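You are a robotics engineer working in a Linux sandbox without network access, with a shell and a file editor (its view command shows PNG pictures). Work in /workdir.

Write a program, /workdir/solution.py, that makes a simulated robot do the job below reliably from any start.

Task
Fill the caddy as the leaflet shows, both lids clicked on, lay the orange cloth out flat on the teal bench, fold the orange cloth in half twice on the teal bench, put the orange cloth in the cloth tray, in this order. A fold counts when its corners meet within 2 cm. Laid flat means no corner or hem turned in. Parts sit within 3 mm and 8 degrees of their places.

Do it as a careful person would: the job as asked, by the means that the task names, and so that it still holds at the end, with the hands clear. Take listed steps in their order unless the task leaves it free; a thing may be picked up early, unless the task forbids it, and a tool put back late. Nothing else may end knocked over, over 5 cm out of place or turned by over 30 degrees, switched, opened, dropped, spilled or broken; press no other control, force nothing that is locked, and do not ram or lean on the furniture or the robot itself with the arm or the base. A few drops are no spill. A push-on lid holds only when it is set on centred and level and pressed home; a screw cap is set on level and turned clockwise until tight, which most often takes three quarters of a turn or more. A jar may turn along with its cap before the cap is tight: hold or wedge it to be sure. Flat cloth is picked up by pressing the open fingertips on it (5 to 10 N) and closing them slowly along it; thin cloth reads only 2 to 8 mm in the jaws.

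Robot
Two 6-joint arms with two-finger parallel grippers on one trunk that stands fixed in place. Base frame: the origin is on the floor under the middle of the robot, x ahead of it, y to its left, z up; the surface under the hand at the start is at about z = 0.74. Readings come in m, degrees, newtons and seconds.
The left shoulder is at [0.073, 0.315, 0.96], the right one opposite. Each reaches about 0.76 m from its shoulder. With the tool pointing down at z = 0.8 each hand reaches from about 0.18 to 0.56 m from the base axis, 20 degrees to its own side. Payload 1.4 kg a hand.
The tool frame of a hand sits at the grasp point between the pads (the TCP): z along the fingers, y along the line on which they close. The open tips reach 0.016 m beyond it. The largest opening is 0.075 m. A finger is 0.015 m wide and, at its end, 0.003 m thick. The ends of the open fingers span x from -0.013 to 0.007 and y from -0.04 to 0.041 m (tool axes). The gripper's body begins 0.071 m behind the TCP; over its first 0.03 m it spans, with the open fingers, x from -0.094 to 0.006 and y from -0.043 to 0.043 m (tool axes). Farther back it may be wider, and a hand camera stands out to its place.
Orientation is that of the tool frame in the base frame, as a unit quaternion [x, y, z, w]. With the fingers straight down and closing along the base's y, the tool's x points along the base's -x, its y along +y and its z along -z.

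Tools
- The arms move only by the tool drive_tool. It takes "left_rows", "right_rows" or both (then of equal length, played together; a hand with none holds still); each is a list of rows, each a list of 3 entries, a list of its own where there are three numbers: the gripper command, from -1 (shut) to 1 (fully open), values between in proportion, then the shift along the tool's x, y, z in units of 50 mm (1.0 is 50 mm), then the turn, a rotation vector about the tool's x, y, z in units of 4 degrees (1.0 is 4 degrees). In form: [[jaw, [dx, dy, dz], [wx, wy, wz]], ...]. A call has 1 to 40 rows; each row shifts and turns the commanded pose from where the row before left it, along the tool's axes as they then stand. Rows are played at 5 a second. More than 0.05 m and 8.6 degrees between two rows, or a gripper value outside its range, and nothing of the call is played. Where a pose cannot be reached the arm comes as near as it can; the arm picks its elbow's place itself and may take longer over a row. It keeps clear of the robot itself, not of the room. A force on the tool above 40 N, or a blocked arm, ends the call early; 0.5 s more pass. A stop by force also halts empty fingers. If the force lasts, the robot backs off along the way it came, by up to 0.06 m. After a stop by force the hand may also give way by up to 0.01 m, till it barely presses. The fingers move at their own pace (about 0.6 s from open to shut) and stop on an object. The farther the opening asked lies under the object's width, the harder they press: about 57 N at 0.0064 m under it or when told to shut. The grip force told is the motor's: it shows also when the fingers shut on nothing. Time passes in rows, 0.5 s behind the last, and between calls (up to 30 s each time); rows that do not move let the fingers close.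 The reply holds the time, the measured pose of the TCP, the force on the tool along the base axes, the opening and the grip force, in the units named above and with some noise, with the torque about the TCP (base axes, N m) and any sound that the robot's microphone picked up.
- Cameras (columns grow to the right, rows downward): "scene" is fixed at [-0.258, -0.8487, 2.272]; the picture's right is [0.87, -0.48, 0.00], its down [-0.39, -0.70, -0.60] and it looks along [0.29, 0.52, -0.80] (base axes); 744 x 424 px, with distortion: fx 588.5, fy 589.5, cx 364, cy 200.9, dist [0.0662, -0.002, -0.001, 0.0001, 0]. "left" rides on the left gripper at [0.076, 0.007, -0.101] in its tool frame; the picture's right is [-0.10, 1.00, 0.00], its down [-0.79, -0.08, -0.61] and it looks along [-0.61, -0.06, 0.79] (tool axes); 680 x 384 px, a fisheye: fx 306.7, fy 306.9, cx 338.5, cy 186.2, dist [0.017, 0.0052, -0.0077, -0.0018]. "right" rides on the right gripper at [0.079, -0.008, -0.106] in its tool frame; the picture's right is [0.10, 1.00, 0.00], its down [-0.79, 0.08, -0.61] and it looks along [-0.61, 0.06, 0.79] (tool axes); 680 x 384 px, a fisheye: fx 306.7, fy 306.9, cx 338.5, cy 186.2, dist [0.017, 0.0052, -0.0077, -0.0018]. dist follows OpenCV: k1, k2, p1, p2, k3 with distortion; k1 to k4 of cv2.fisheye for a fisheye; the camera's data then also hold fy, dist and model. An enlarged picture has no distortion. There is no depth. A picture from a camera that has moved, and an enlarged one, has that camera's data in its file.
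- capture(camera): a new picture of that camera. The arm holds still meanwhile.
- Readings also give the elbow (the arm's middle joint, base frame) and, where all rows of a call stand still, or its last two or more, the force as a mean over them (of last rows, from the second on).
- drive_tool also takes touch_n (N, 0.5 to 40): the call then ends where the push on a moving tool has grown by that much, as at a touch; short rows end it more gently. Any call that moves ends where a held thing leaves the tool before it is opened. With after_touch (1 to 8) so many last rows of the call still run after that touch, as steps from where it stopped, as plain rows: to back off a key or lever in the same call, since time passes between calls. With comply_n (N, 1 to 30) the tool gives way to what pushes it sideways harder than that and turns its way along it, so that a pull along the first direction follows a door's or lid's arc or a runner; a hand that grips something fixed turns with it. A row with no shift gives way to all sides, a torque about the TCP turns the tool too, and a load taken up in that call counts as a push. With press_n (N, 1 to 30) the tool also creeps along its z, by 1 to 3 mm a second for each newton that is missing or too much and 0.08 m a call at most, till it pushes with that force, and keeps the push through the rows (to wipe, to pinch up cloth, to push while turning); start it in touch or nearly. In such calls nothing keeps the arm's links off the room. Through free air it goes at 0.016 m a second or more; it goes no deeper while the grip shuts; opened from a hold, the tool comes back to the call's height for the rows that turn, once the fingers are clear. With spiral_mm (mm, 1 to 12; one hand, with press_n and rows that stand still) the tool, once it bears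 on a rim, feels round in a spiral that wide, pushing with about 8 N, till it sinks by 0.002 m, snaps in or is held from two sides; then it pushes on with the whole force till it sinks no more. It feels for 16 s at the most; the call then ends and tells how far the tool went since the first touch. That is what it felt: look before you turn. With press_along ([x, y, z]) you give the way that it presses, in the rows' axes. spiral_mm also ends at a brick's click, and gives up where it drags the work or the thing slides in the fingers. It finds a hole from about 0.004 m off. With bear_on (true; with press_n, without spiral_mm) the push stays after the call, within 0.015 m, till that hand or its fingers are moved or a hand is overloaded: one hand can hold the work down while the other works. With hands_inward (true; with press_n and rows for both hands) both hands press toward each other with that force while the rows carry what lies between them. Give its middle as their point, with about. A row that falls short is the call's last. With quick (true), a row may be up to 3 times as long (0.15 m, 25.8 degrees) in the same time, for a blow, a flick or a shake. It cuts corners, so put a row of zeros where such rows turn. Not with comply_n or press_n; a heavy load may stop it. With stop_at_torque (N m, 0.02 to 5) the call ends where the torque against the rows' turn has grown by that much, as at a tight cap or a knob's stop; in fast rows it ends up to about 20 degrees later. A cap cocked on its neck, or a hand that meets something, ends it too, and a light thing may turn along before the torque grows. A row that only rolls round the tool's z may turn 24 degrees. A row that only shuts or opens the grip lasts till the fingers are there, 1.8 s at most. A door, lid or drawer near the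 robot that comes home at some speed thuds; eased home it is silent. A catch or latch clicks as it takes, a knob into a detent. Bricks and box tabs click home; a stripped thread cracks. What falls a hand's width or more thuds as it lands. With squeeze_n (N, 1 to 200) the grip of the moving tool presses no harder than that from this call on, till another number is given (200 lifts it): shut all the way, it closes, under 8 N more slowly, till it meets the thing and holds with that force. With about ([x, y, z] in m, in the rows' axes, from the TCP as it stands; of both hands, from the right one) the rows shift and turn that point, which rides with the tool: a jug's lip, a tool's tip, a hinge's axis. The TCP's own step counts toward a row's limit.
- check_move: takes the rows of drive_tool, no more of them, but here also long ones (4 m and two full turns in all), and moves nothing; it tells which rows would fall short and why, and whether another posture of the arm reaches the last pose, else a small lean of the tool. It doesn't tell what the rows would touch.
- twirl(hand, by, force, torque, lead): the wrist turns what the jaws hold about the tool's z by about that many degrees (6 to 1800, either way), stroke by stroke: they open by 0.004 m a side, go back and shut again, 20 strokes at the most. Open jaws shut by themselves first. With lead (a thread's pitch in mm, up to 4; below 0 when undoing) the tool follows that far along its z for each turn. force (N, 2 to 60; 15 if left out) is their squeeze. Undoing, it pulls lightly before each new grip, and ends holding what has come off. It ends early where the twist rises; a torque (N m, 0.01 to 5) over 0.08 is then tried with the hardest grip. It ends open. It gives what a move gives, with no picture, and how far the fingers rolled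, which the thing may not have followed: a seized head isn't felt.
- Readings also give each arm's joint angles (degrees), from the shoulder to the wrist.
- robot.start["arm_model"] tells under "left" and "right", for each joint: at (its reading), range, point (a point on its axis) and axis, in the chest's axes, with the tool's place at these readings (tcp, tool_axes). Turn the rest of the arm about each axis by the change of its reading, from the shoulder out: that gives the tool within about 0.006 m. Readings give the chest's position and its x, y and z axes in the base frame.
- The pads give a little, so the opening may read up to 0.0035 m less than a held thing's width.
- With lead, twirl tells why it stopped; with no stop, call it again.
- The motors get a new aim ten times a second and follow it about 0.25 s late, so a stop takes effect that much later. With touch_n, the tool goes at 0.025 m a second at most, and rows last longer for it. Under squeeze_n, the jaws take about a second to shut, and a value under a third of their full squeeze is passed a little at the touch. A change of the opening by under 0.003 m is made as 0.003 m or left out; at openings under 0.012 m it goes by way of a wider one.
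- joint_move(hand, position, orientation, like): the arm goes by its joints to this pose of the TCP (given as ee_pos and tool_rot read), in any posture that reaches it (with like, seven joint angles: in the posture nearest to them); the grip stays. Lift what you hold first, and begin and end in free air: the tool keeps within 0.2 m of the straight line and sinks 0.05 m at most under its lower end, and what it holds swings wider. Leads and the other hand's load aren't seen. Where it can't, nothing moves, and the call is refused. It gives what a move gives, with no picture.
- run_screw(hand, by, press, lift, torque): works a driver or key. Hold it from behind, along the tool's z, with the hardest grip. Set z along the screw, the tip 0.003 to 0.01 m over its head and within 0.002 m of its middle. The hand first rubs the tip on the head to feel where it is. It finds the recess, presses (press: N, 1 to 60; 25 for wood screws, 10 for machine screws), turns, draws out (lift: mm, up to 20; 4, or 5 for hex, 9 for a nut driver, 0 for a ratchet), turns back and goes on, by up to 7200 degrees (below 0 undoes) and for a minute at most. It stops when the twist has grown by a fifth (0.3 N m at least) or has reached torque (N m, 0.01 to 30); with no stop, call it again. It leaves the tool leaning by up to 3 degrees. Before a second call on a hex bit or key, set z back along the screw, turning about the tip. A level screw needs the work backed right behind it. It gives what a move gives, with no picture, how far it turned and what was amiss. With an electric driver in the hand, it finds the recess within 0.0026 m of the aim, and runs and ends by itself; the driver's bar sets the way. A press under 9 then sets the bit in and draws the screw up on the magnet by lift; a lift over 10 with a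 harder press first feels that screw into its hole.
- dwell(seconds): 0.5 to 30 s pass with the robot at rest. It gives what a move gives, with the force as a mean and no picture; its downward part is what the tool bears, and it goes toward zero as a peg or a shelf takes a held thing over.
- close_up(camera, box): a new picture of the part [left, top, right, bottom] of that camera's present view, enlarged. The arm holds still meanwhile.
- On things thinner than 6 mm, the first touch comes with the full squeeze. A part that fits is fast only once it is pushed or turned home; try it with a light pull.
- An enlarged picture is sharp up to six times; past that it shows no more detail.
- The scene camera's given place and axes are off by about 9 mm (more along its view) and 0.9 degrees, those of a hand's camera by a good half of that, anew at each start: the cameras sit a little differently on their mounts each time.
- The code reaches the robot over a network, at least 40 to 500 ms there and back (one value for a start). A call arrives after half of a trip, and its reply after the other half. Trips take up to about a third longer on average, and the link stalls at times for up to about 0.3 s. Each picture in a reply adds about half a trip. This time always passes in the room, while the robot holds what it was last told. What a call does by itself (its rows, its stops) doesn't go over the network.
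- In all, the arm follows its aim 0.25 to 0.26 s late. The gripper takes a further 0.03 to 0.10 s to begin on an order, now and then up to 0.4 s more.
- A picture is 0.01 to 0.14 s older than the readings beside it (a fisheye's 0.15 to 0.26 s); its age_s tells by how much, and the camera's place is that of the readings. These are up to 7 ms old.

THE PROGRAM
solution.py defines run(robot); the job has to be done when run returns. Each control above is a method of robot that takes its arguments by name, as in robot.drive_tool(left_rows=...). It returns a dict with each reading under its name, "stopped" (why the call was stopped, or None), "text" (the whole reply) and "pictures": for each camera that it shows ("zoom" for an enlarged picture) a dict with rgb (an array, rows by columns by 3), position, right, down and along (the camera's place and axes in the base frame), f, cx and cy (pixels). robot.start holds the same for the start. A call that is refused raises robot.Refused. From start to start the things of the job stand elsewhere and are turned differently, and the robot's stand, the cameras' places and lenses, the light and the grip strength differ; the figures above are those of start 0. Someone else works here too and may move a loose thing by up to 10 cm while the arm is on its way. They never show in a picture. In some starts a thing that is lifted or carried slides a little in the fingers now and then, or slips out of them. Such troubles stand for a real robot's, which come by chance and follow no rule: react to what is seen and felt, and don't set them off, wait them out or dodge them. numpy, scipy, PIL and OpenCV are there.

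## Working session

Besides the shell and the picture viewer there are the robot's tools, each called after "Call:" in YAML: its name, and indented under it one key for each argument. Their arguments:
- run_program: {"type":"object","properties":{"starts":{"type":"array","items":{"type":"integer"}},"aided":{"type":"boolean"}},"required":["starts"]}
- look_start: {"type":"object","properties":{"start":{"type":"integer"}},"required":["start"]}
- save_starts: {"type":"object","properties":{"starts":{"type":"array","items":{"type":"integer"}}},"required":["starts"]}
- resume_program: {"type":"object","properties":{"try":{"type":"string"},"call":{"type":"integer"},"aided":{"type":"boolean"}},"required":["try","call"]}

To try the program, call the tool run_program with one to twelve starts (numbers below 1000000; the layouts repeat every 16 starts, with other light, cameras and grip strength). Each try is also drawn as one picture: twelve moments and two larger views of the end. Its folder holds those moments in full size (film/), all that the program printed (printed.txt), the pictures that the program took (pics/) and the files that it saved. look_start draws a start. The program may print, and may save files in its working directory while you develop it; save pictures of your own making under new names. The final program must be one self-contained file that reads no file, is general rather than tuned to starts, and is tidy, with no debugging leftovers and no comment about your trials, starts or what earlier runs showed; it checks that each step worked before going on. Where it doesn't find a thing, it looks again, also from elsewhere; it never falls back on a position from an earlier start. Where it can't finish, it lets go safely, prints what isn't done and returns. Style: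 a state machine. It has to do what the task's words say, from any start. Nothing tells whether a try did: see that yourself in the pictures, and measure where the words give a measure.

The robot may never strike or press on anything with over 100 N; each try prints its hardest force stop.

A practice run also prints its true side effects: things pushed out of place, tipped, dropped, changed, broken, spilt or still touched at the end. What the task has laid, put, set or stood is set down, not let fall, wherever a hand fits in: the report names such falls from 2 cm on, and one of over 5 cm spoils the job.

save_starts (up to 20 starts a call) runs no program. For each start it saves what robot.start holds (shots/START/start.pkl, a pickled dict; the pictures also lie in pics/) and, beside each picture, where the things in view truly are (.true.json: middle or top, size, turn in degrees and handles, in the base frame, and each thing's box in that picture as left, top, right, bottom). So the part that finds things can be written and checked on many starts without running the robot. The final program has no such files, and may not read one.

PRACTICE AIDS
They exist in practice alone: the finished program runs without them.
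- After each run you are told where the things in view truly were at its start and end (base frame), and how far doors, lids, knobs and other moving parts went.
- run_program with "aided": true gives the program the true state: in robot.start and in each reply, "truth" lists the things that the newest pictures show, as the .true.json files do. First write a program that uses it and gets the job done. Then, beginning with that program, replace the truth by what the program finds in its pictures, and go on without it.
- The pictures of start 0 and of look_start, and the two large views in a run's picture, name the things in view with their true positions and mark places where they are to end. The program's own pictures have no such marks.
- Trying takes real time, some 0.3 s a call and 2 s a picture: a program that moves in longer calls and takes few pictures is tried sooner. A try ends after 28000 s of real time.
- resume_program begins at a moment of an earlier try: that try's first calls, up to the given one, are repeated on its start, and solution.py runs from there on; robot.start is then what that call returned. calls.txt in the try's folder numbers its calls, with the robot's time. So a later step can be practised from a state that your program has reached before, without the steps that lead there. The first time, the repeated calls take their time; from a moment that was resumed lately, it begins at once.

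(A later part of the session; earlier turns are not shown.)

```bash
cd /workdir/src; cat p2_picture.py p4_hands.py
```

```text
# ------------------------------------------------------------------ pictures

HUES = {"red": (-12, 14), "orange": (17, 39), "yellow": (42, 68), "green": (100, 150),
        "teal": (155, 194), "blue": (200, 235)}
Outline = namedtuple("Outline", "points tangents inward")
Edges = namedtuple("Edges", "points misses slopes tried")


class Picture:
    """A picture with its lens and the pose of its camera."""

    def __init__(self, data):
        self.rgb = data["rgb"]
        self.pose = Pose(np.array(data["position"], float),
                         squared_up(np.array([data["right"], data["down"], data["along"]]).T))
        self.focal = np.array([data["f"], data.get("fy", data["f"])])
        self.centre = np.array([data["cx"], data["cy"]])
        self.fisheye = data.get("model") == "fisheye"
        self.dist = np.array(data.get("dist", np.zeros(4)), float)
        self.size = np.array(self.rgb.shape[1::-1])
        self.zoom = self.focal[0] / 307
        smooth = cv2.GaussianBlur(self.rgb.astype(np.float32) / 255, (0, 0), 0.7)
        self.hue, self.saturation, self.value = cv2.split(cv2.cvtColor(smooth, cv2.COLOR_RGB2HSV))
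        light = (self.rgb.astype(np.float32) / 255) ** 2.2
        self.light = cv2.GaussianBlur(light, (0, 0), 0.7) * (100 / np.percentile(light[::4, ::4, 1], 70))
        self.tints = self.light @ np.float32([[1.5, 0, 0], [-0.35, -1, 0.4], [0, 1, 0]])
        self.clear = np.zeros(self.rgb.shape[:2], np.uint8)
        self.clear[2:-2, 2:-2] = 1
        if self.fisheye:
            rows, columns = np.indices(self.clear.shape)
            self.clear[np.hypot(columns - self.centre[0], rows - self.centre[1]) > 1.06 * self.focal[0]] = 0

    def _bend(self, square):
        k = self.dist
        square = np.minimum(square, 2.1)
        return 1 + square * (k[0] + square * (k[1] + square * (k[2] + square * k[3])))

    def project(self, points):
        local = to_local(self.pose, points)
        flat, depth = local[..., :2], local[..., 2:]
        if self.fisheye:
            off = norm(flat)[..., None] + 1e-12
            angle = np.arctan2(off, depth)
            return flat / off * angle * self._bend(angle ** 2) * self.focal + self.centre
        return flat / np.maximum(depth, 1e-3) * self.focal + self.centre

    def rays(self, pixels):
        flat = (np.asarray(pixels, float) - self.centre) / self.focal
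        if not self.fisheye:
            return unit(np.concatenate([flat, np.ones_like(flat[..., :1])], -1)) @ self.pose.R.T
        angle = off = norm(flat)[..., None] + 1e-12
        for _ in range(5):
            angle = off / self._bend(angle ** 2)
        return np.concatenate([flat / off * np.sin(angle), np.cos(angle)], -1) @ self.pose.R.T

    def on_plane(self, pixels, z):
        rays = self.rays(pixels)
        return self.pose.p + rays * (z - self.pose.p[2]) / np.minimum(rays[..., 2:], -1e-3)

    def colour(self, name):
        """The mask of one colour."""
        if name == "dark":
            return (self.value < 0.42) & (self.saturation < 0.33)
        if name == "pale":
            return (self.value > 0.4) & (self.saturation < 0.25)
        if name == "bare":
            return self.saturation < 0.33
        low, high = HUES[name]
        floor = {"teal": 0.28, "orange": 0.55, "yellow": 0.5, "red": 0.45}.get(name, 0.38)
        return ((self.hue - low) % 360 < high - low) & (self.saturation > floor) & (self.value > 0.12)

    def mix(self, *weights):
        """A weighted sum of the channels, in linear light scaled to the picture's middle brightness."""
        return self.light @ np.float32(weights)

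    @staticmethod
    def read(image, pixels, outside=0.0):
        """An image's values at an array of pixels."""
        pixels = np.asarray(pixels, np.float32)
        grid = pixels if pixels.ndim == 3 else pixels.reshape(-1, 1, 2)
        values = cv2.remap(image.astype(np.float32), grid, None, cv2.INTER_LINEAR,
                           borderMode=cv2.BORDER_CONSTANT, borderValue=[outside] * 3)
        return values.reshape(pixels.shape[:-1] + image.shape[2:])

    def shape(self, points):
        """The mask of the convex body that these points span."""
        mask = np.zeros_like(self.clear)
        points = points[to_local(self.pose, points)[:, 2] > (-0.02 if self.fisheye else 0.005)]
        if len(points) > 2:
            pixels = np.rint(self.project(points).clip(-20000, 20000)).astype(np.int32)
            cv2.fillConvexPoly(mask, cv2.convexHull(pixels), 1)
        return mask

    def hide(self, points):
        self.clear[self.shape(points) > 0] = 0

    def edges(self, image, outline, reach, floor):
        """Find where an image rises on the way out across an outline; any change counts in a colour image."""
        points, tangents, inward = outline
        at = self.project(points)
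        along = unit(self.project(points + tangents * 1e-4) - at)
        out = along[:, ::-1] * [1, -1]
        out *= -np.sign(((self.project(points + inward * 1e-4) - at) * out).sum(1))[:, None]
        seen = np.all([self.read(self.clear, at + out * side) > 0.99 for side in (-2, 2)], 0) if len(at) else []
        if not np.any(seen):
            return Edges(np.zeros((0, 3)), np.zeros(0), np.zeros((0, 3)), 0)
        points, at, along, out = points[seen], at[seen], along[seen], out[seen]
        steps = np.arange(-reach - 3, reach + 3.01, 0.5)
        lines = at[:, None] + out[:, None] * steps[:, None]
        profile = sum(self.read(image, lines + along[:, None] * side) for side in (-1.5, 0, 1.5)) / 3
        rise = gaussian_filter1d(profile, 1.4, axis=1, order=1) * 2
        rise = (norm(rise) if rise.ndim == 3 else rise) * (self.read(self.clear, lines) > 0.99)
        peaks = (rise >= np.roll(rise, 1, 1)) & (rise >= np.roll(rise, -1, 1)) & (np.abs(steps) <= reach)
        best = (rise * peaks * np.exp(-0.5 * (steps / reach) ** 2)).argmax(1).clip(1, len(steps) - 2)
        rows = np.arange(len(at))
        before, peak, after = (rise[rows, best + k] for k in (-1, 0, 1))
        found = peaks[rows, best] & (peak > floor) & (before != 0) & (after != 0)
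        offset = steps[best] + 0.25 * (before - after) / np.minimum(before - 2 * peak + after, -1e-9)
        slopes = np.stack([((self.project(points + axis * 1e-5) - at) * out).sum(1) for axis in np.eye(3)], 1) / 1e-5
        return Edges(points[found], -offset[found], slopes[found], len(at))


def joined(outlines):
    return Outline(*map(np.vstack, zip(*outlines)))


def placed(pose, outline):
    return Outline(to_world(pose, outline.points), outline.tangents @ pose.R.T, outline.inward @ pose.R.T)


def segment(a, b, inward, spacing, spare=0.002):
    length = norm(b - a)
    parts = np.linspace(spare, length - spare, max(int(length / spacing), 2))[:, None] / length
    return Outline(a + (b - a) * parts, np.tile(unit(b - a), (len(parts), 1)), np.tile(inward, (len(parts), 1)))


def circle(centre, radius, count=32):
    angles = np.arange(count) * 2 * np.pi / count
    out = np.column_stack([np.cos(angles), np.sin(angles), np.zeros(count)])
    return Outline(centre + radius * out, np.cross(UP, out), -out)


def block(low, high, count=2):
    """A lattice of points that fills a box."""
    return np.array(list(itertools.product(*np.linspace(low, high, count).T)))


def finger_points(opening, margin=0.0):
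    """Points on each of the two fingers, in tool axes: slices of nine from the tip to the root."""
    slices = ((TIP + margin, -0.007, 0.003), (-0.012, -0.026, 0.008), (-0.03, -0.039, 0.015), (-0.05, -0.06, 0.024),
              (-0.071, -0.094, 0.026))
    points = np.vstack([np.unique(block([back - margin, -margin, z], [0.006 + margin, thick + margin, z], 3), axis=0)
                        for z, back, thick in slices]) + [0, opening / 2, 0]
    return points, points * [1, -1, 1]


def hand_points(opening):
    """Points on the fingers, and points on the gripper's body and camera, in tool axes."""
    fingers = np.vstack([np.vstack([points, (points[:-9] + points[9:]) / 2]) for points in finger_points(opening)])
    body = block([-0.094, -0.055, -0.13], [0.006, 0.055, -0.071], 5)
    shell = (np.abs(body - body.mean(0)) > np.ptp(body, axis=0) * 0.49).any(1)
    return fingers, np.vstack([body[shell], block([0.05, -0.025, -0.135], [0.098, 0.025, -0.097], 3)])


def robust_step(misses, slopes, offset, information, scale, noise):
    """The change of parameters that best cancels the misses, given a prior; and the information after it."""
    step = np.zeros(len(offset))
    for widen in (4, 2, 1, 1, 1):
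        weights = 1 / (1 + ((misses + slopes @ step) / (scale * widen)) ** 2) ** 2 / noise ** 2
        total = slopes.T @ (weights[:, None] * slopes) + information
        step = -np.linalg.solve(total, slopes.T @ (weights * misses) + information @ offset)
    return step, total


class Plan:
    """A grid over the bench, on which pictures are seen from above."""

    def __init__(self, low, high, cell):
        self.low, self.cell = np.array(low), cell
        self.xy = np.stack(np.meshgrid(*(np.arange(a, b, cell) for a, b in zip(low, high)), indexing="ij"), -1)

    def pixels(self, picture, z):
        return picture.project(np.dstack([self.xy, np.full(self.xy.shape[:2], z)]))

    def view(self, picture, image, z):
        return picture.read(image * picture.clear, self.pixels(picture, z))

    def index(self, points):
        return (np.asarray(points)[..., :2] - self.low) / self.cell

    def place(self, index):
        return self.low + np.asarray(index) * self.cell


# ------------------------------------------------------------ looking and going

CRUISE = 0.95
ARM_GAP = 0.012
VIEWS = ((0, 0, 0, 0.36), (-50, 10, 15, 0.30), (45, 25, -15, 0.33), (-20, 35, 0, 0.40), (25, -8, 20, 0.30),
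         (-75, 0, -15, 0.33), (70, 5, 10, 0.32))
YAW_STEPS, LEAN_STEPS = (grid.ravel() for grid in np.meshgrid(np.arange(-120.0, 121, 6), np.arange(-60.0, 81, 4)))
SHELF = Plan((0.13, -0.25), (0.75, 0.8), 0.003)
Post = namedtuple("Post", "foot radius height")


class Hands(Motion):
    """Motion that is guided by the hand cameras."""

    def __init__(self, robot):
        super().__init__(robot)
        self.survey = Survey(self.arms.values())
        self.left, self.right = self.arms["left"], self.arms["right"]
        self.own = {self.left: "caddy", self.right: "tray"}
        self.posts, self.maps = {}, {}

    def look(self, arm, box=None, fixtures=(), search=False):
        """A posed picture; the named fixtures in it refine the calibration."""
        picture = self.survey.adopt(self.picture(arm.name, box), arm)
        picture.shows = [name for name in fixtures if self.survey.observe(picture, name, search)]
        return picture

    @staticmethod
    def viewing(arm, target, rot, distance, down=17.0, aside=0.0):
        """The tool's pose from which a target shows at these angles from the fingers' direction."""
        sight = unit(vec(-np.tan(np.radians(down)), np.tan(np.radians(aside)), 1))
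        return Pose(target - rot @ (sight * distance + arm.mount.p), rot)

    @staticmethod
    def bearing(arm, point):
        return heading(point - arm.chain.base)

    def gaps(self, points, ignore=()):
        """How far points are from the fixed things, the robot's platform and the standing parts."""
        x, y, z = np.moveaxis(to_local(self.survey.pose_of("caddy"), points), -1, 0)
        caddy, tray = FIXTURES["caddy"], FIXTURES["tray"]
        across = np.abs(to_local(self.survey.pose_of("tray"), points)[..., :2]).max(-1)
        gaps = {"caddy": np.maximum.reduce([np.abs(x) - caddy.half[0], np.abs(y) - caddy.half[1], z - caddy.height]),
                "leaflet": np.maximum.reduce([0.05 + 0.6 * z - 0.8 * x, -0.19 - y, z - 0.26]),
                "walls": np.minimum(0.29 - x, 0.37 - y),
                "platform": norm(np.maximum(points[..., ::2] - PLATFORM_EDGE, 0)) - 0.008,
                "tray": np.maximum(np.abs(across - tray.half[0] + 0.003) - 0.003, z - tray.height)}
        for name, (foot, radius, height) in self.posts.items():
            gaps[name] = np.maximum(norm(points[..., :2] - foot[:2]) - radius, points[..., 2] - foot[2] - height)
        if self.maps:
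            cells = tuple(np.moveaxis(np.clip(SHELF.index(points), 0, np.array(SHELF.xy.shape[:2]) - 1).astype(int), -1, 0))
            gaps["leaflet"] = np.maximum(gaps["leaflet"], self.maps["covered"][cells] - 0.3 * z - 0.005)
            gaps["cloth"] = np.maximum(self.maps["cloth"][cells] + 0.004, z - 0.055)
        return np.minimum.reduce([gap for name, gap in gaps.items() if name not in ignore])

    def clearance(self, arm, poses, opening, ignore=()):
        """How far a hand keeps from all things at each of several poses; only the fingers may touch the bench."""
        fingers, body = (carried(poses, points) for points in hand_points(opening))
        forearm = self.gaps(arm.balls(poses)[..., 5:, :]) - BALL_RADII[5:]
        return np.concatenate([self.gaps(fingers, ignore), self.gaps(body), body[..., 2] - BENCH_Z, forearm], -1).min(-1)

    def stances(self, wishes, opening, sag=0.0, gap=ARM_GAP):
        """The stances nearest to the wished ones that are in reach and clear of all things and of each other."""
        options = []
        for arm, (tip, yaw, lean, roll) in wishes.items():
            yaws, leans = yaw + YAW_STEPS, lean + LEAN_STEPS
            poses = tipped(tip, yaws, leans, roll)
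            costs = np.hypot(arm.strictness * YAW_STEPS, 1.3 * LEAN_STEPS)
            costs = 0.3 * costs if arm.laden else costs + 30 * (leans < -0.5)
            good = np.flatnonzero(arm.comfortable(poses, sag) & (leans > (-40 if arm.laden else -15)))
            clear = self.clearance(arm, picked(poses, good), arm.width if arm.laden else opening)
            if np.all(clear < 0):
                raise Trouble(f"the {arm.name} hand finds no room at {np.round(tip, 3)}")
            costs[good] = np.hypot(costs[good], 8000 * np.maximum(0.012 - clear, 0))
            good = good[clear >= 0]
            options.append((costs[good] ** 2, yaws[good], leans[good], arm.balls(picked(poses, good))))
        options += [(np.zeros(1), None, None, arm.balls(arm.pose)[None]) for arm in self.own if arm not in wishes]
        return {arm: wishes[arm]._replace(yaw=yaws[i], lean=leans[i])
                for arm, (_, yaws, leans, _), i in zip(wishes, options, self._pair(*options, gap))}

    @staticmethod
    def _pair(first, second, gap):
        """The cheapest pair of two arms' options in which they keep clear of each other."""
        order = np.argsort(first[0][:, None] + second[0], axis=None)
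        for start in range(0, min(len(order), 100000), 2000):
            i, j = np.divmod(order[start:start + 2000], len(second[0]))
            clear = np.flatnonzero(apart(first[3][i], second[3][j]) > gap)
            if len(clear):
                return i[clear[0]], j[clear[0]]
        raise Trouble("the hands would meet")

    def _course(self, ways, gap):
        """Joint readings along lists of wished stances, and the index of the wish that each is on its way to."""
        knots = {arm: np.array([vec(*stance) for stance in (arm.stance, *way)]) for arm, way in ways.items()}
        for way in knots.values():
            way[:, 3] = np.unwrap(way[:, 3], period=360)
        lengths = np.max([norm(np.diff(way, axis=0) * np.repeat([1, 0.002], 3)) for way in knots.values()], 0)
        paths, legs, last = {arm: [] for arm in ways}, [], {arm: way[0] for arm, way in knots.items()}
        for i, length in enumerate(lengths):
            for part in np.linspace(0, 1, int(length / 0.04) + 2)[1:]:
                wishes = {arm: way[i] + (way[i + 1] - way[i]) * part for arm, way in knots.items()}
                stay = 0.0 if (i, part) == (len(lengths) - 1, 1) else 0.3
                wishes = {arm: Stance(wish[:3], *(wish + (last[arm] - wish) * stay)[3:5], wish[5]) for arm, wish in wishes.items()}
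                for arm, stance in self.stances(wishes, max(arm.jaw for arm in ways), gap=gap).items():
                    last[arm] = vec(*stance)
                    paths[arm].append(arm.solve(tipped(*stance)))
                legs.append(i)
        return paths, legs

    def sweep(self, ways, step=0.015, **options):
        """Take the fingertips through lists of wished stances, with more room if the robot finds the arms too near."""
        for gap in ARM_GAP + np.array([0.0, 0.015, 0.03]):
            paths, legs = self._course(ways, gap)
            if self.through(paths, step, **options):
                return
            if self.reply["stopped"]:
                break
            leg = legs[np.argmin(sum(norm(path - arm.q) for arm, path in paths.items()))]
            ways, step = {arm: way[leg:] for arm, way in ways.items()}, step * 0.7
        raise Trouble(f"a move was stopped: {self.reply['stopped'] or 'out of reach'}")

    def raised(self, arm, pose, height):
        """A reachable pose at least this high, over or else behind the given one."""
        lifted = shifted(pose, UP * max(height - pose.p[2], 0))
        yaw = self.bearing(arm, pose.p)
        for back, lean in itertools.product((0, 0.03, 0.06, 0.1, 0.15), (0, 8, 16, 25)):
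            goal = Pose(lifted.p - towards(yaw) * back, turn(towards(yaw - 90) * np.radians(lean)) @ pose.R)
            if arm.reaches(goal):
                return goal
        raise Trouble(f"the {arm.name} hand has no room above {np.round(pose.p, 3)}")

    def swing(self, goals, step, detour=True, **options):
        """Turn each joint evenly, both arms together or one first, so that they keep clear of each other."""
        ways = {arm: np.linspace(arm.q, arm.joints_for(goals[arm]) if arm in goals else arm.q, 11) for arm in self.own}
        left, right = (arm.balls(stacked([arm.true_pose(q, arm.errors) for q in way])) for arm, way in ways.items())
        gaps, even = apart(left[:, None], right), np.arange(11)
        early, late = np.minimum(np.arange(21), 10), np.maximum(np.arange(21) - 10, 0)
        timing = max(((even, even), (early, late), (late, early)), key=lambda t: min(gaps[t][1:-1].min(), 2 * ARM_GAP))
        if detour and gaps[timing].min() < min(gaps[0, 0], ARM_GAP) - 0.008 and not any(arm.laden for arm in ways):
            homes = {arm: self.home(arm) for arm in self.own}
            return self.swing(homes, step, False) and self.swing(goals, step, False, **options)
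        return self.through({arm: ways[arm][steps[1:]] for arm, steps in zip(ways, timing) if arm in goals}, step,
                            **options)

    def travel(self, goals, height=CRUISE, **options):
        """Go up, across and down to the goals."""
        overs = {arm: self.raised(arm, goal, height) for arm, goal in goals.items()}
        low = any(goal.p[2] < height for goal in goals.values())
        for pace in (0.025, 0.015, 0.01):
            ups = {arm: self.raised(arm, arm.pose, height) for arm in goals if arm.pose.p[2] < height - 0.02}
            if ((not ups or self.straight(ups, pace)) and self.swing(overs, 1.6 * pace, **({} if low else options))
                    and (not low or self.straight(goals, pace, **options))):
                return
            if self.reply["stopped"]:
                break
        raise Trouble(f"a move was stopped: {self.reply['stopped'] or 'out of reach'}")

    @staticmethod
    def home(arm):
        """A pose on the hand's own side, high over the bench's front edge."""
        yaw = np.sign(arm.chain.base[1]) * 25
        return Pose(vec(arm.chain.base[:2], 1.0) + towards(yaw) * 0.24, pointing(yaw))

    def park(self, *arms):
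        self.travel({arm: self.home(arm) for arm in arms}, jaws=OPEN)

    def find_fixtures(self):
        """Look about until each hand has seen its own fingers and, roughly, the fixture on its side."""
        blind, places = set(self.own), {}
        for aside, out, yaw in ((0, 0.22, 0), (0.1, 0.22, 25), (-0.1, 0.22, -25), (0, 0.3, 0), (0.1, 0.27, -40),
                                (-0.1, 0.27, 40), (0, 0.18, 50), (0, 0.18, -50)):
            arms = [arm for arm in self.own if arm in blind or arm not in places]
            if not arms:
                break
            self.travel({arm: Pose(vec(arm.chain.base[:2] + [out, aside], 1.0), pointing(yaw, 8)) for arm in arms},
                        jaws=OPEN, rest=1)
            for arm in arms:
                picture = self.look(arm)
                if arm in blind and self.survey.observe_fingers(picture):
                    blind.remove(arm)
                place = self.survey.match(picture, self.own[arm])
                if place is not None:
                    places[arm] = vec(place[:2], BENCH_Z)
        if len(places) < len(self.own):
            raise Trouble("the caddy or the tray was not found")
        return places

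    def fixture_view(self, arm, target, swing, lean, roll, distance):
        tray, yaw = self.own[arm] == "tray", self.bearing(arm, target) + swing * np.sign(arm.chain.base[1])
        for more, farther, down in itertools.product((0, 10, 20), (0, 0.04, -0.03), (19, 25)):
            rot = turn(towards(yaw) * np.radians(roll)) @ pointing(yaw, lean + more)
            goal = self.viewing(arm, target, rot, distance + farther + 0.04 * tray, down + 6 * tray)
            if goal.p[2] > 0.9 and arm.comfortable(goal):
                return goal
        return None

    def calibrate(self):
        """Look at the fixtures from many sides, which tells how the arms truly stand."""
        places, seen = self.find_fixtures(), dict.fromkeys(self.own, 0)
        for view in VIEWS * 2:
            goals = {arm: self.fixture_view(arm, places[arm], *view) for arm in self.own if seen[arm] < 6}
            goals = {arm: goal for arm, goal in goals.items() if goal is not None}
            if goals:
                self.travel(goals, 0.9, rest=1)
            for arm in goals:
                if self.look(arm, fixtures=[self.own[arm]], search=True).shows:
                    places[arm] = self.survey.pose_of(self.own[arm]).p
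                    seen[arm] += 1
        if min(seen.values()) < 3:
            raise Trouble("the caddy or the tray was not seen clearly")
        for arm, other in ((self.left, self.right), (self.right, self.left)):
            self.park(other)
            self.look_across(arm, self.own[other])
        self.park(self.right)

    def look_across(self, arm, name):
        """Look at the other hand's fixture, which ties the two arms' calibrations together."""
        target, side = self.survey.pose_of(name).p, np.sign(arm.chain.base[1])
        for spot in ((0.33, 0.02 * side), (0.42, 0.08 * side), (0.25, 0.0)):
            yaw = heading(target - vec(spot, 0))
            goal = Pose(vec(spot, 1.02), pointing(yaw, 25))
            if arm.comfortable(goal):
                self.travel({arm: goal}, rest=1)
                if self.look(arm, fixtures=[name], search=True).shows:
                    return
```

```bash
cd /workdir/src; cat p5_parts.py p6_caddy.py
```

```text
# ------------------------------------------------------------- seeing the parts

def stands(pose):
    return pose.R[2, 2] > 0.7


class Kind:
    """A turned part: its colours, its profile of (height, radius) in mm, and how it is held and seated."""

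    def __init__(self, colours, profile, hold, squeeze, on="caddy", seat=0.005):
        self.colours, self.hold, self.squeeze, self.on, self.seat = colours, hold, squeeze, on, seat
        self.heights, self.radii = np.array(profile).T / 1000
        self.height, self.radius = self.heights[-1], self.radii.max()
        self.rings = joined([circle(UP * z, r, int(r * 2400)) for z, r in zip(self.heights, self.radii)])

    def radius_at(self, z):
        return np.interp(z, self.heights + 1e-9 * np.arange(len(self.heights)), self.radii)

    def depth(self, points):
        """How far points lie inside the part, in its own axes."""
        z = points[..., 2]
        return np.minimum(self.radius_at(z) - norm(points[..., :2]), np.minimum(z, self.height - z))

    def lying(self, middle, way):
        """The part's pose on its side, with its middle over a point and its top end that way."""
        along = towards(way)
        return Pose(on_bench(middle) + UP * self.radius - along * self.height / 2, np.column_stack([-UP, towards(way + 90), along]))

    def at_rest(self, pose):
        """The nearest pose in which the part rests on the bench."""
        if stands(pose):
            return upright(on_bench(pose.p))
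        return self.lying(to_world(pose, UP * self.height / 2), heading(pose.R[:, 2]))

    def outline(self, eye):
        """The silhouette and a flat top's rim as seen from a point, in the part's own axes."""
        pieces = [self.rings]
        for z, r, rise, growth in zip(self.heights, self.radii, np.diff(self.heights), np.diff(self.radii)):
            cosine = (r + growth / rise * (eye[2] - z)) / norm(eye[:2]) if rise > 0.003 else 1
            for out in towards(heading(eye) + np.degrees(np.arccos(cosine)) * np.array([1, -1])) if abs(cosine) < 1 else ():
                start = out * r + UP * z
                pieces.append(segment(start, start + out * growth + UP * rise, -out, 0.002, 0.001))
        outline = joined(pieces)
        rays = outline.points[:, None] + unit(eye - outline.points)[:, None] * np.linspace(-0.03, 0.03, 81)[:, None]
        on_top = (outline.points[:, 2] > self.height - 0.0015) & (self.height < 0.02)
        return Outline(*(rows[(self.depth(rays).max(1) < 0.00005) | on_top] for rows in outline))


PARTS = {
    "dispenser": Kind(("blue", "pale"), [(0, 21), (1, 22), (52, 22), (59, 15), (59, 17), (66, 17), (66, 13.4),
                                         (73.3, 13.4), (75, 11.7)], 0.036, 25),
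    "steel lid": Kind(("bare",), [(0, 17), (14, 17), (15, 16)], 0.0105, 35, "dispenser", 0.069),
    "tube": Kind(("pale",), [(0, 12.3), (0.7, 13), (67, 13), (68, 12.3), (68, 10.6), (75, 10.6), (75, 8.2), (79, 7.8)],
                 0.046, 20),
    "green lid": Kind(("green",), [(0, 13.5), (14, 13.5), (15, 12.5)], 0.0105, 35, "tube", 0.073),
    "dropper": Kind(("yellow", "pale"), [(0, 14), (1, 15), (55.5, 15), (62.5, 8.5), (73, 8.5), (73, 3.3), (90, 1.5)],
                    0.038, 20),
    "blower": Kind(("red",), [(0, 16), (1, 17), (22, 17), (32, 20.3), (42, 21), (54, 18.5), (66, 9), (66, 6.4),
                              (99, 2.2)], 0.04, 28)}
STANDING = vec(0.005, 0.005, 0.0005, 0.005, 0.005)
LYING = vec(0.002, 0.008, 0.006, 0.15, 0.06)


def fit_part(pictures, kind, pose, spread, blocked, reaches=(8, 6, 4, 3, 2, 1.5, 1.5), width=1.0):
    """Fit a part's pose to its edges in some pictures; gives it and the share of the edges that agree.

    The spread tells how far the pose may be off: three shifts and two tilts, in the part's axes. A soft part may be
    squeezed to a smaller width along its y.
    """
    information, offset, start = np.diag(spread ** -2), np.zeros(5), pose
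    scale, outlines = vec(1, min((width + 0.0015) / (2 * kind.radius), 1), 1), []
    for picture in pictures:
        outline = kind.outline(to_local(pose, picture.pose.p) / scale)
        shows = ~blocked(to_world(pose, outline.points), picture.pose.p)
        outlines.append(Outline(*(rows[shows] * scale for rows in outline)))
    for reach in reaches:
        found = [picture.edges(picture.tints, placed(pose, outline), reach * picture.zoom, 2.0)
                 for picture, outline in zip(pictures, outlines)]
        zooms = np.hstack([[picture.zoom] * len(edges.misses) for picture, edges in zip(pictures, found)])
        misses = np.hstack([edges.misses for edges in found]) / zooms
        slopes = np.vstack([np.hstack([edges.slopes @ start.R, cross(edges.points - pose.p, edges.slopes) @ start.R[:, :2]])
                            for edges in found]) / zooms[:, None]
        step = robust_step(misses, slopes, offset, information, reach / 3, 0.25 * reach)[0]
        offset += step
        pose = Pose(to_world(start, offset[:3]), start.R @ turn(vec(offset[3:], 0)))
    return pose, np.sum(np.abs(misses + slopes @ step) < 0.7) / max(sum(edges.tried for edges in found), 30)


class Parts:
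    """Finds the parts and keeps track of their poses."""

    def __init__(self, hands):
        self.hands, self.poses = hands, {}

    def note(self, name, pose):
        """Record where a part stands, or with None that it is not known to stand anywhere."""
        self.poses.pop(name, None)
        self.hands.posts.pop(name, None)
        if pose is not None:
            points = to_world(pose, PARTS[name].rings.points)
            foot = vec(to_world(pose, UP * PARTS[name].height / 2)[:2], points[:, 2].min())
            self.poses[name] = pose
            self.hands.posts[name] = Post(foot, norm((points - foot)[:, :2]).max(), np.ptp(points[:, 2]))

    def look(self, arm, held):
        """A picture whose pose is refined by as much of the caddy as the parts leave to be seen."""
        picture = self.hands.look(arm)
        clear = picture.clear.copy()
        for name, pose in {**self.poses, **held}.items():
            picture.hide(to_world(pose, PARTS[name].rings.points * 1.06))
        picture.shows, picture.clear = self.hands.survey.observe(picture, "caddy"), clear
        return picture

    def fit(self, pictures, name, pose, spread=None, extra=(), **options):
        """Fit a part's pose, leaving out the edges that the caddy and the other parts hide."""
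        caddy, others = self.hands.survey.pose_of("caddy"), {**self.poses, **dict(extra)}
        others.pop(name, None)
        if spread is None:
            spread = STANDING if stands(pose) else LYING

        def blocked(points, eye):
            rays = points[:, None] + unit(eye - points)[:, None] * np.arange(0, 0.13, 0.003)[:, None]
            depths = [PARTS[other].depth(to_local(at, rays)) + 0.001 for other, at in others.items()]
            depths.append((vec(FIXTURES["caddy"].half, FIXTURES["caddy"].height + 0.001) - np.abs(to_local(caddy, rays))).min(-1))
            return np.max(depths, (0, 2)) > 0

        return fit_part(pictures, PARTS[name], pose, spread, blocked, **options)

    @staticmethod
    def _likeness(pictures, kind, z, shapes):
        """For each shape and each place, how well the pictures agree that this is the part's section at a height."""
        views = np.array([picture.read(np.dstack([
            sum(picture.colour(colour) * share for colour, share in zip(kind.colours, (1, 0.5))), picture.colour("teal"),
            picture.clear]) * picture.clear[..., None], SHELF.pixels(picture, BENCH_Z + z)) for picture in pictures])
        own, teal = views[..., 0].sum(0) / (views[..., 2].sum(0) + 0.3), views[..., 1].max(0)
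        kernels = [(np.float32(depth > 0.002), np.float32(np.abs(depth + 0.0065) < 0.0035)) for depth in shapes]
        return np.array([cv2.filter2D(own - teal, -1, core / core.sum()) + cv2.filter2D(teal - 0.5 * own, -1, 0.5 * rim / rim.sum())
                         for core, rim in kernels])

    def _candidates(self, pictures, name):
        """The likeliest poses of a part on the bench, with their scores: standing, or if it is long also lying."""
        kind = PARTS[name]
        around = on_bench((np.moveaxis(np.indices((43, 43)), 0, -1) - 21) * SHELF.cell)
        levels = [kind.height] if kind.height < 0.02 else (0.008, 0.02, 0.035, 0.05)
        standing = np.mean([self._likeness(pictures, kind, z, [kind.radius_at(z) - norm(around[..., :2])]) for z in levels], 0)
        groups = [(standing, [upright(on_bench(np.zeros(2)))])]
        if kind.height > 0.02:
            poses = [kind.lying(np.zeros(2), way) for way in range(0, 360, 15)]
            shapes = [kind.depth(to_local(pose, around + UP * kind.radius)) for pose in poses]
            groups.append((self._likeness(pictures, kind, kind.radius, shapes), poses))
        for scores, poses in groups:
            scores[:, self.hands.gaps(on_bench(SHELF.xy) + UP * 0.001, [name, "cloth"]) < 0.006] = -1
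            for _ in range(3):
                which, *cell = best = np.unravel_index(scores.argmax(), scores.shape)
                if scores[best] > 0.5:
                    yield min(scores[best], 1), shifted(poses[which], vec(SHELF.place(cell), 0))
                scores[np.abs(np.arange(len(poses)) - which) < 4] -= norm(SHELF.xy - SHELF.place(cell)) < 0.025

    def detect(self, pictures, name):
        """A part's pose on the bench, or None."""
        best = 0.33, None
        for score, pose in self._candidates(pictures, name):
            pose, share = self.fit(pictures, name, pose)
            best = max(best, (share * score, PARTS[name].at_rest(pose)), key=lambda found: found[0])
        return best[1]

    def chart(self, pictures):
        """Map how far each place is from the cloth, and from anything large that covers the bench."""
        orange, teal = (np.max([SHELF.view(picture, picture.colour(name), BENCH_Z) for picture in pictures], 0) > 0.5
                        for name in ("orange", "teal"))
        for name, patch, size in (("cloth", orange & ~teal, 5), ("covered", ~teal, 19)):
            patch = cv2.morphologyEx(np.uint8(patch), cv2.MORPH_OPEN, np.ones((size, size)))
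            self.hands.maps[name] = np.minimum(cv2.distanceTransform(1 - patch, cv2.DIST_L2, 3) * SHELF.cell, 1)


# ------------------------------------------------------------ filling the caddy

PAD = np.array([-0.001, 0.0, 0.009])
YAWS = np.arange(-180.0, 180, 5)
OVERVIEWS = (((0.29, 0.16, -15), (0.29, 0.5, 15), (0.47, 0.54, 10), (0.48, 0.12, -10)),
             ((0.4, 0.0, -60), (0.32, 0.3, -70), (0.32, 0.36, 70), (0.45, 0.62, 50), (0.55, 0.15, 10)))
FIRMLY_HELD = vec(0.0005, 0.0005, 0.0005, 0.004, 0.006)
LOOSELY_HELD = vec(0.005, 0.0007, 0.008, 0.01, 0.1)
IN_HOLE = vec(0.0006, 0.0006, 0.0005, 0.006, 0.006)
WIDE = (16, 12, 8, 5, 3, 2, 1.5, 1.5)
Berth = namedtuple("Berth", "pose entry")


def holding(hold, place, yaw):
    """The tool's poses that have a held part at a place, turned by these angles about its axis."""
    rot = place.R @ pointing(yaw) @ pointing().T @ hold.R.T
    return Pose(place.p - rot @ hold.p, rot)


class Caddy:
    """Puts the parts in their places with the left hand."""

    def __init__(self, hands):
        self.hands, self.arm, self.parts = hands, hands.left, Parts(hands)
        self.seated, self.hold, self.yaw, self.spot = [], None, 0.0, None

    def seat(self, name):
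        """Where a part belongs, and how far above that it first meets its hole or neck."""
        kind = PARTS[name]
        if kind.on == "caddy":
            place = to_world(self.hands.survey.pose_of("caddy"), vec(HOLES[name][:2], kind.seat))
            return Berth(upright(place), FIXTURES["caddy"].height - kind.seat)
        return Berth(joint(self.parts.poses[kind.on], upright(UP * kind.seat)), PARTS[kind.on].height - kind.seat)

    def look(self, held=None):
        """A picture that is posed by the caddy, if that shows."""
        picture = self.parts.look(self.arm, {held: joint(self.arm.pose, self.hold)} if held else {})
        for name in self.seated:
            self.parts.note(name, self.seat(name).pose)
        return picture

    def survey(self, wanted):
        """Find the loose parts, from more sides if the wanted one does not show."""
        hands, arm, pictures = self.hands, self.arm, []
        loose = sorted(PARTS.keys() - self.seated, key=lambda name: (-PARTS[name].height, name))
        for views in OVERVIEWS:
            for x, y, yaw in views:
                goals = (hands.viewing(arm, vec(x, y, BENCH_Z), pointing(yaw, lean), 0.35) for lean in range(0, 50, 5))
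                goal = next(filter(arm.comfortable, goals), None)
                if goal is not None:
                    hands.travel({arm: goal}, 0.9, jaws=OPEN, rest=1)
                    pictures.append(self.look())
            self.parts.chart(pictures)
            for name in loose:
                self.parts.note(name, None)
            for name in loose:
                self.parts.note(name, self.parts.detect(pictures, name))
            if self.parts.poses.keys() == PARTS.keys():
                break
        if wanted not in self.parts.poses:
            raise Trouble(f"the {wanted} was not found")

    def _best_yaw(self, name, hold, place, lift, back, wish, latitude):
        """The cost and the yaw of the best way to hold a part at a place, coming from that much higher and farther back."""
        arm, poses = self.arm, holding(hold, place, YAWS)
        stops = [shifted(poses, (UP * lift - poses.R[..., 2] * back) * part) for part in (0, 0.5, 1)]
        good = np.flatnonzero(arm.comfortable(stops[0]) & arm.comfortable(stops[2]) & (np.abs(poses.R[:, 2, 1]) < 0.05))
        if not len(good):
            return np.inf, 0
        seated = stands(place) and place.p[2] > BENCH_Z + 0.002
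        opening, touched = 2 * PARTS[name].radius + 0.012, (name, PARTS[name].on) if seated else (name,)
        clear = np.min([self.hands.clearance(arm, picked(stop, good), opening, touched) for stop in stops], 0)
        room = np.degrees(arm.chain.room(arm.solve(picked(stops[2], good))))
        eyes, middle = carried(picked(poses, good), arm.mount.p[None]), place.p + UP * 0.008
        sight = middle + (eyes - middle) * np.linspace(0.1, 0.7, 13)[:, None]
        view = self.hands.gaps(sight, (*touched, "caddy", "cloth")).min(1)
        costs = ((np.maximum(0.012 - clear, 0) / 0.004) ** 2 + (np.maximum(20 - room, 0) / 10) ** 2 + 100 * (clear < 0)
                 + (np.degrees(wrapped(np.radians(YAWS[good] - wish))) / latitude) ** 2 + 200 * np.clip(0.012 - view, 0, 0.03))
        return costs.min(), YAWS[good][costs.argmin()]

    def _berth_yaw(self, name, hold, berth):
        return self._best_yaw(name, hold, berth.pose, berth.entry + 0.025, 0, -25, 25 if berth.entry else 200)

    def _stopovers(self, name):
        """Handy places on the bench with room around them: to stand a part up, or else to lay it crosswise first."""
        points = on_bench(Plan((0.3, 0.18), (0.46, 0.5), 0.02).xy.reshape(-1, 2))
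        room = np.minimum(*(self.hands.gaps(points + UP * z, [name]) for z in (0.001, -0.1)))
        points = points[np.argsort(0.2 * norm(points[:, :2] - [0.36, 0.3]) - np.minimum(room, 0.08))[:30:6]]
        poses = [upright(point) for point in points]
        if not stands(self.parts.poses[name]):
            poses += [PARTS[name].lying(point, self.hands.bearing(self.arm, point) + way) for point in points for way in (60, -60)]
        return [Berth(pose, 0.0) for pose in poses]

    def _plan(self, name):
        """A hold that suits both ends of a part's way. Where there is none for its seat, it goes to a stopover first."""
        kind, place = PARTS[name], self.parts.poses[name]
        back, bearing = max(kind.height - kind.hold + 0.02, 0.04), self.hands.bearing(self.arm, place.p)
        for spot in [None] * int(stands(place)) + self._stopovers(name):
            plans = []
            for lean in range(-120, 121, 5) if spot else range(0, 33, 4):
                axes = pointing(0, lean).T
                hold = Pose(PAD - axes[:, 2] * (kind.hold + abs(lean) * 5e-5), axes)
                cost, yaw = self._best_yaw(name, hold, place, 0, back, bearing, 70 if stands(place) else 1000)
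                if cost < 100:
                    cost += self._berth_yaw(name, hold, spot or self.seat(name))[0] + ((lean - 12) / 14) ** 2 * stands(place)
                plans.append((cost, hold, yaw))
            cost, hold, yaw = min(plans, key=lambda plan: plan[0])
            if cost < 100:
                self.spot = spot
                return hold, yaw, upright(-UP * back)
        raise Trouble(f"there is no way to take the {name}")

    def _opening(self, name, poses):
        """The widest opening that leaves room to the neighbours."""
        for spare in (0.034, 0.026, 0.02, 0.014, 0.009):
            opening = min(2 * PARTS[name].radius + spare, OPEN)
            if self.hands.clearance(self.arm, stacked(poses), opening, (name, PARTS[name].on, "caddy")).min() > 0.005:
                break
        return opening

    def _sight(self, name):
        """Where the loose part is now, in the arm's own reckoning."""
        pose, share = self.parts.fit([self.hands.look(self.arm)], name, self.parts.poses[name], reaches=WIDE)
        self.parts.note(name, PARTS[name].at_rest(pose) if share > 0.35 else None)
        if name not in self.parts.poses:
            raise Trouble(f"the {name} is not where it was")
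        return Pose(pose.p, self.parts.poses[name].R)

    def take(self, name):
        hands, arm, kind = self.hands, self.arm, PARTS[name]
        hold, yaw, way_out = self._plan(name)
        goal = holding(hold, self.parts.poses[name], yaw)
        hands.travel({arm: joint(goal, way_out)}, 0.88, jaws=self._opening(name, [goal, joint(goal, way_out)]), rest=1)
        goal = holding(hold, self._sight(name), yaw)
        hands.straight({arm: joint(goal, way_out)}, rest=1)
        hands.straight({arm: goal}, 0.01, rest=1)
        goal = holding(hold, self._sight(name), yaw)
        hands.settle({arm: goal}, 0.001, 3, PAD)
        hands.grip([arm], 2 * kind.radius + 0.006, 2)
        hands.grip([arm], 0.0, squeeze_n=kind.squeeze)
        self.hold = relative(arm.pose, joint(goal, hold))
        self.hold = Pose(self.hold.p * [1, 0, 1], turn(turn_of(self.hold.R @ hold.R.T) * [0, 1, 0]) @ hold.R)
        self._check_hold(name)
        self.parts.note(name, None)
        hands.straight({arm: hands.raised(arm, arm.pose, arm.pose.p[2] + 0.04)}, 0.008, rest=1)
        self._check_hold(name)
        self._see_hold(hands.look(arm), name)

    def holds(self, name):
        return self.arm.laden and 0.55 < self.arm.width / (2 * PARTS[name].radius) < 1.15

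    def _check_hold(self, name):
        if not self.holds(name):
            raise Trouble(f"the {name} is not in the fingers")

    def carry(self, name):
        """Bring the held part over its place, no higher than the things on the way ask for."""
        hands, arm, berth = self.hands, self.arm, self.spot or self.seat(name)
        self.yaw = self._berth_yaw(name, self.hold, berth)[1]
        aside = hands.survey.pose_of("caddy").R[:, 1] * (-0.008 if PARTS[name].on == "caddy" else 0)
        goal = holding(self.hold, shifted(berth.pose, UP * (berth.entry + 0.025) + aside), self.yaw)
        points = to_world(self.hold, PARTS[name].rings.points[::3])
        for height in max(arm.pose.p[2], goal.p[2]) + np.arange(0, 0.13, 0.015):
            ends = [hands.raised(arm, pose, height) for pose in (arm.pose, goal)]
            way = stacked([arm.true_pose(q, arm.errors) for q in np.linspace(*map(arm.solve, ends), 25)])
            swept = carried(way, points)
            if min(hands.clearance(arm, way, arm.width).min(), hands.gaps(swept).min(), swept[..., 2].min() - BENCH_Z) > 0.02:
                break
        for move, pose, step in zip((hands.straight, hands.swing, hands.straight), ends + [goal], (0.015, 0.025, 0.012)):
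            if norm(pose.p - arm.pose.p) > 0.004:
                move({arm: pose}, step, rest=1)
                self._check_hold(name)

    def _see_hold(self, picture, name):
        """Refine how the part sits in the fingers, and follow it if it has slid."""
        pose, width = joint(picture.tool, self.hold), self.arm.width
        best, share = self.parts.fit([picture], name, pose, FIRMLY_HELD, reaches=WIDE[4:], width=width)
        if share < 0.7:
            slides = np.arange(0, min(PARTS[name].height - PARTS[name].hold, 0.036), 0.006)
            slid, better = max((self.parts.fit([picture], name, shifted(pose, -UP * slide), LOOSELY_HELD, reaches=WIDE, width=width)
                                for slide in slides), key=lambda fit: fit[1])
            if better > max(share + 0.25, 0.6):
                best = slid
        self.hold = relative(picture.tool, best)

    def _aim(self, name):
        """Where the held part's seat is, in the arm's own reckoning."""
        host, expected = PARTS[name].on, self.seat(name).pose
        picture = self.look(name)
        if norm(self.seat(name).pose.p - expected.p) > 0.012:
            raise Trouble("the caddy has been moved")
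        self._see_hold(picture, name)
        if host in PARTS:
            self.parts.note(host, self.parts.fit([picture], host, self.seat(host).pose, IN_HOLE,
                                                 {name: joint(picture.tool, self.hold)})[0])
        return upright(joint(self.arm.pose, relative(picture.tool, self.seat(name).pose)).p)

    def _height(self, place):
        return to_world(self.arm.pose, self.hold.p)[2] - place.p[2]

    def _hover(self, place, height, tries):
        goal = holding(self.hold, shifted(place, UP * height), self.yaw)
        self.hands.edge_in(self.arm, goal, -0.018 * UP, self.hold.p, tries)

    def _lower(self, place, height):
        """Lower the held part to a height over a place; gives by how much it stays above that."""
        self.hands.go_on(self.arm, UP * (height - self._height(place)), 0.003)
        return self._height(place) - height

    def _press(self, force):
        """Press the held part down, then ease off."""
        hands, arm, lead = self.hands, self.arm, self.arm.lag
        hands.push({arm: -UP * force}, self.hold.p, 3 + int(force / 5))
        pressing, easy = arm.q + arm.lag, arm.q + lead
        hands.play({arm: [(arm.chain.forward(q), arm.jaw) for q in np.linspace(pressing, easy, 5)[1:]]})

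    def insert(self, name, attempt):
        hands, arm, entry, snaps = self.hands, self.arm, self.seat(name).entry, self.hands.snaps
        for height, tries in ((0.007, 1), (0.003, 5)):
            seat = shifted(self._aim(name), towards(137 * attempt) * 0.0012 * (attempt > 1))
            self._hover(seat, entry + height, tries)
        self._check_hold(name)
        if PARTS[name].on in PARTS:
            self._lower(seat, 0.0)
            for force in (18, 26):
                if hands.snaps == snaps and norm((to_world(arm.pose, self.hold.p) - seat.p)[:2]) < 0.004:
                    self._press(force)
            done = hands.snaps > snaps
        else:
            done = self._lower(seat, entry - 0.009) < 0.005 and self._lower(seat, -0.001) < 0.015
            if done:
                self._press(5)
                done = self._height(seat) < 0.004
        if not done:
            hands.straight({arm: holding(self.hold, shifted(seat, UP * (entry + 0.018)), self.yaw)}, 0.005, rest=1)
            raise Trouble(f"the {name} did not go home")

    def set_down(self, name):
        """Put the held part down at the stopover that it has been carried to."""
        self._see_hold(self.hands.look(self.arm), name)
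        self._hover(self.spot.pose, 0.006, 1)
        self._lower(self.spot.pose, -0.002)
        self._press(2)
        self.let_go(name, PARTS[name].at_rest(joint(self.arm.pose, self.hold)))

    def let_go(self, name, pose):
        hands, arm = self.hands, self.arm
        clear = hands.raised(arm, arm.pose, arm.pose.p[2] + PARTS[name].height - PARTS[name].hold + 0.025)
        hands.grip([arm], self._opening(name, [arm.pose, clear]), squeeze_n=200)
        self.parts.note(name, pose)
        hands.straight({arm: clear}, 0.008, rest=1)

    def sits(self, name, picture):
        """Whether a picture shows a part in its place."""
        return self.parts.fit([picture], name, self.seat(name).pose, IN_HOLE * 2, reaches=WIDE[3:])[1] > 0.4
```

```bash
cd /workdir/dev; for s in 4 20; do grep -E "^r[0-9]|EXC" ../runs/069_start$s/say.txt | cut -c1-130; done; N=7 python3 fv.py 69 200 r 4,36,0
```

```text
r0 36 open 0.31 top 66 A0.30 U0.707 len [191, 221, 94, 191] span [119, 130, 120, 97] gaps [65]
r1 60 open 0.81 top 28 A0.83 U0.266 len [230, 279, 299, 314] span [194, 198, 210, 204] gaps [204]
r2 77 open 0.90 top 20 A0.92 U0.137 len [263, 301, 300, 305] span [203, 201, 213, 210] gaps [232]
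r3 93 open 0.92 top 21 A0.93 U0.214 len [249, 306, 316, 310] span [204, 189, 221, 209] gaps [219]
r4 110 open 0.92 top 20 A0.95 U0.132 len [268, 308, 309, 305] span [208, 200, 221, 209] gaps [233]
r5 126 open 0.92 top 20 A0.93 U0.239 len [245, 314, 322, 310] span [206, 188, 222, 209] gaps [218]
r6 143 open 0.93 top 19 A0.96 U0.134 len [268, 309, 310, 308] span [207, 201, 220, 211] gaps [244]
r7 159 open 0.93 top 18 A0.95 U0.173 len [259, 308, 313, 311] span [207, 200, 223, 209] gaps [248]
EXC Trouble('the left hand finds no room at [0.574 0.105 0.741]') [('work', 1520), ('flatten', 1514), ('spread', 1292), ('approach
r0 36 open 0.31 top 66 A0.30 U0.706 len [193, 218, 90, 200] span [120, 131, 119, 98] gaps [65]
r1 61 open 0.79 top 27 A0.82 U0.242 len [235, 282, 285, 310] span [193, 202, 203, 199] gaps [202]
r2 77 open 0.86 top 17 A0.88 U0.157 len [258, 298, 281, 306] span [200, 201, 202, 209] gaps [217]
r3 93 open 0.89 top 16 A0.92 U0.154 len [261, 308, 292, 308] span [203, 195, 213, 207] gaps [225]
r4 110 open 0.90 top 16 A0.93 U0.130 len [269, 309, 287, 307] span [206, 207, 213, 207] gaps [233]
r5 126 open 0.91 top 20 A0.92 U0.188 len [252, 311, 303, 310] span [206, 191, 220, 208] gaps [220]
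r6 143 open 0.91 top 18 A0.94 U0.174 len [258, 312, 301, 308] span [207, 205, 222, 209] gaps [234]
r7 159 open 0.91 top 20 A0.93 U0.232 len [243, 317, 316, 310] span [206, 185, 224, 209] gaps [216]
EXC Trouble('the left hand finds no room at [0.575 0.124 0.741]') [('work', 1520), ('flatten', 1514), ('spread', 1292), ('approach
```

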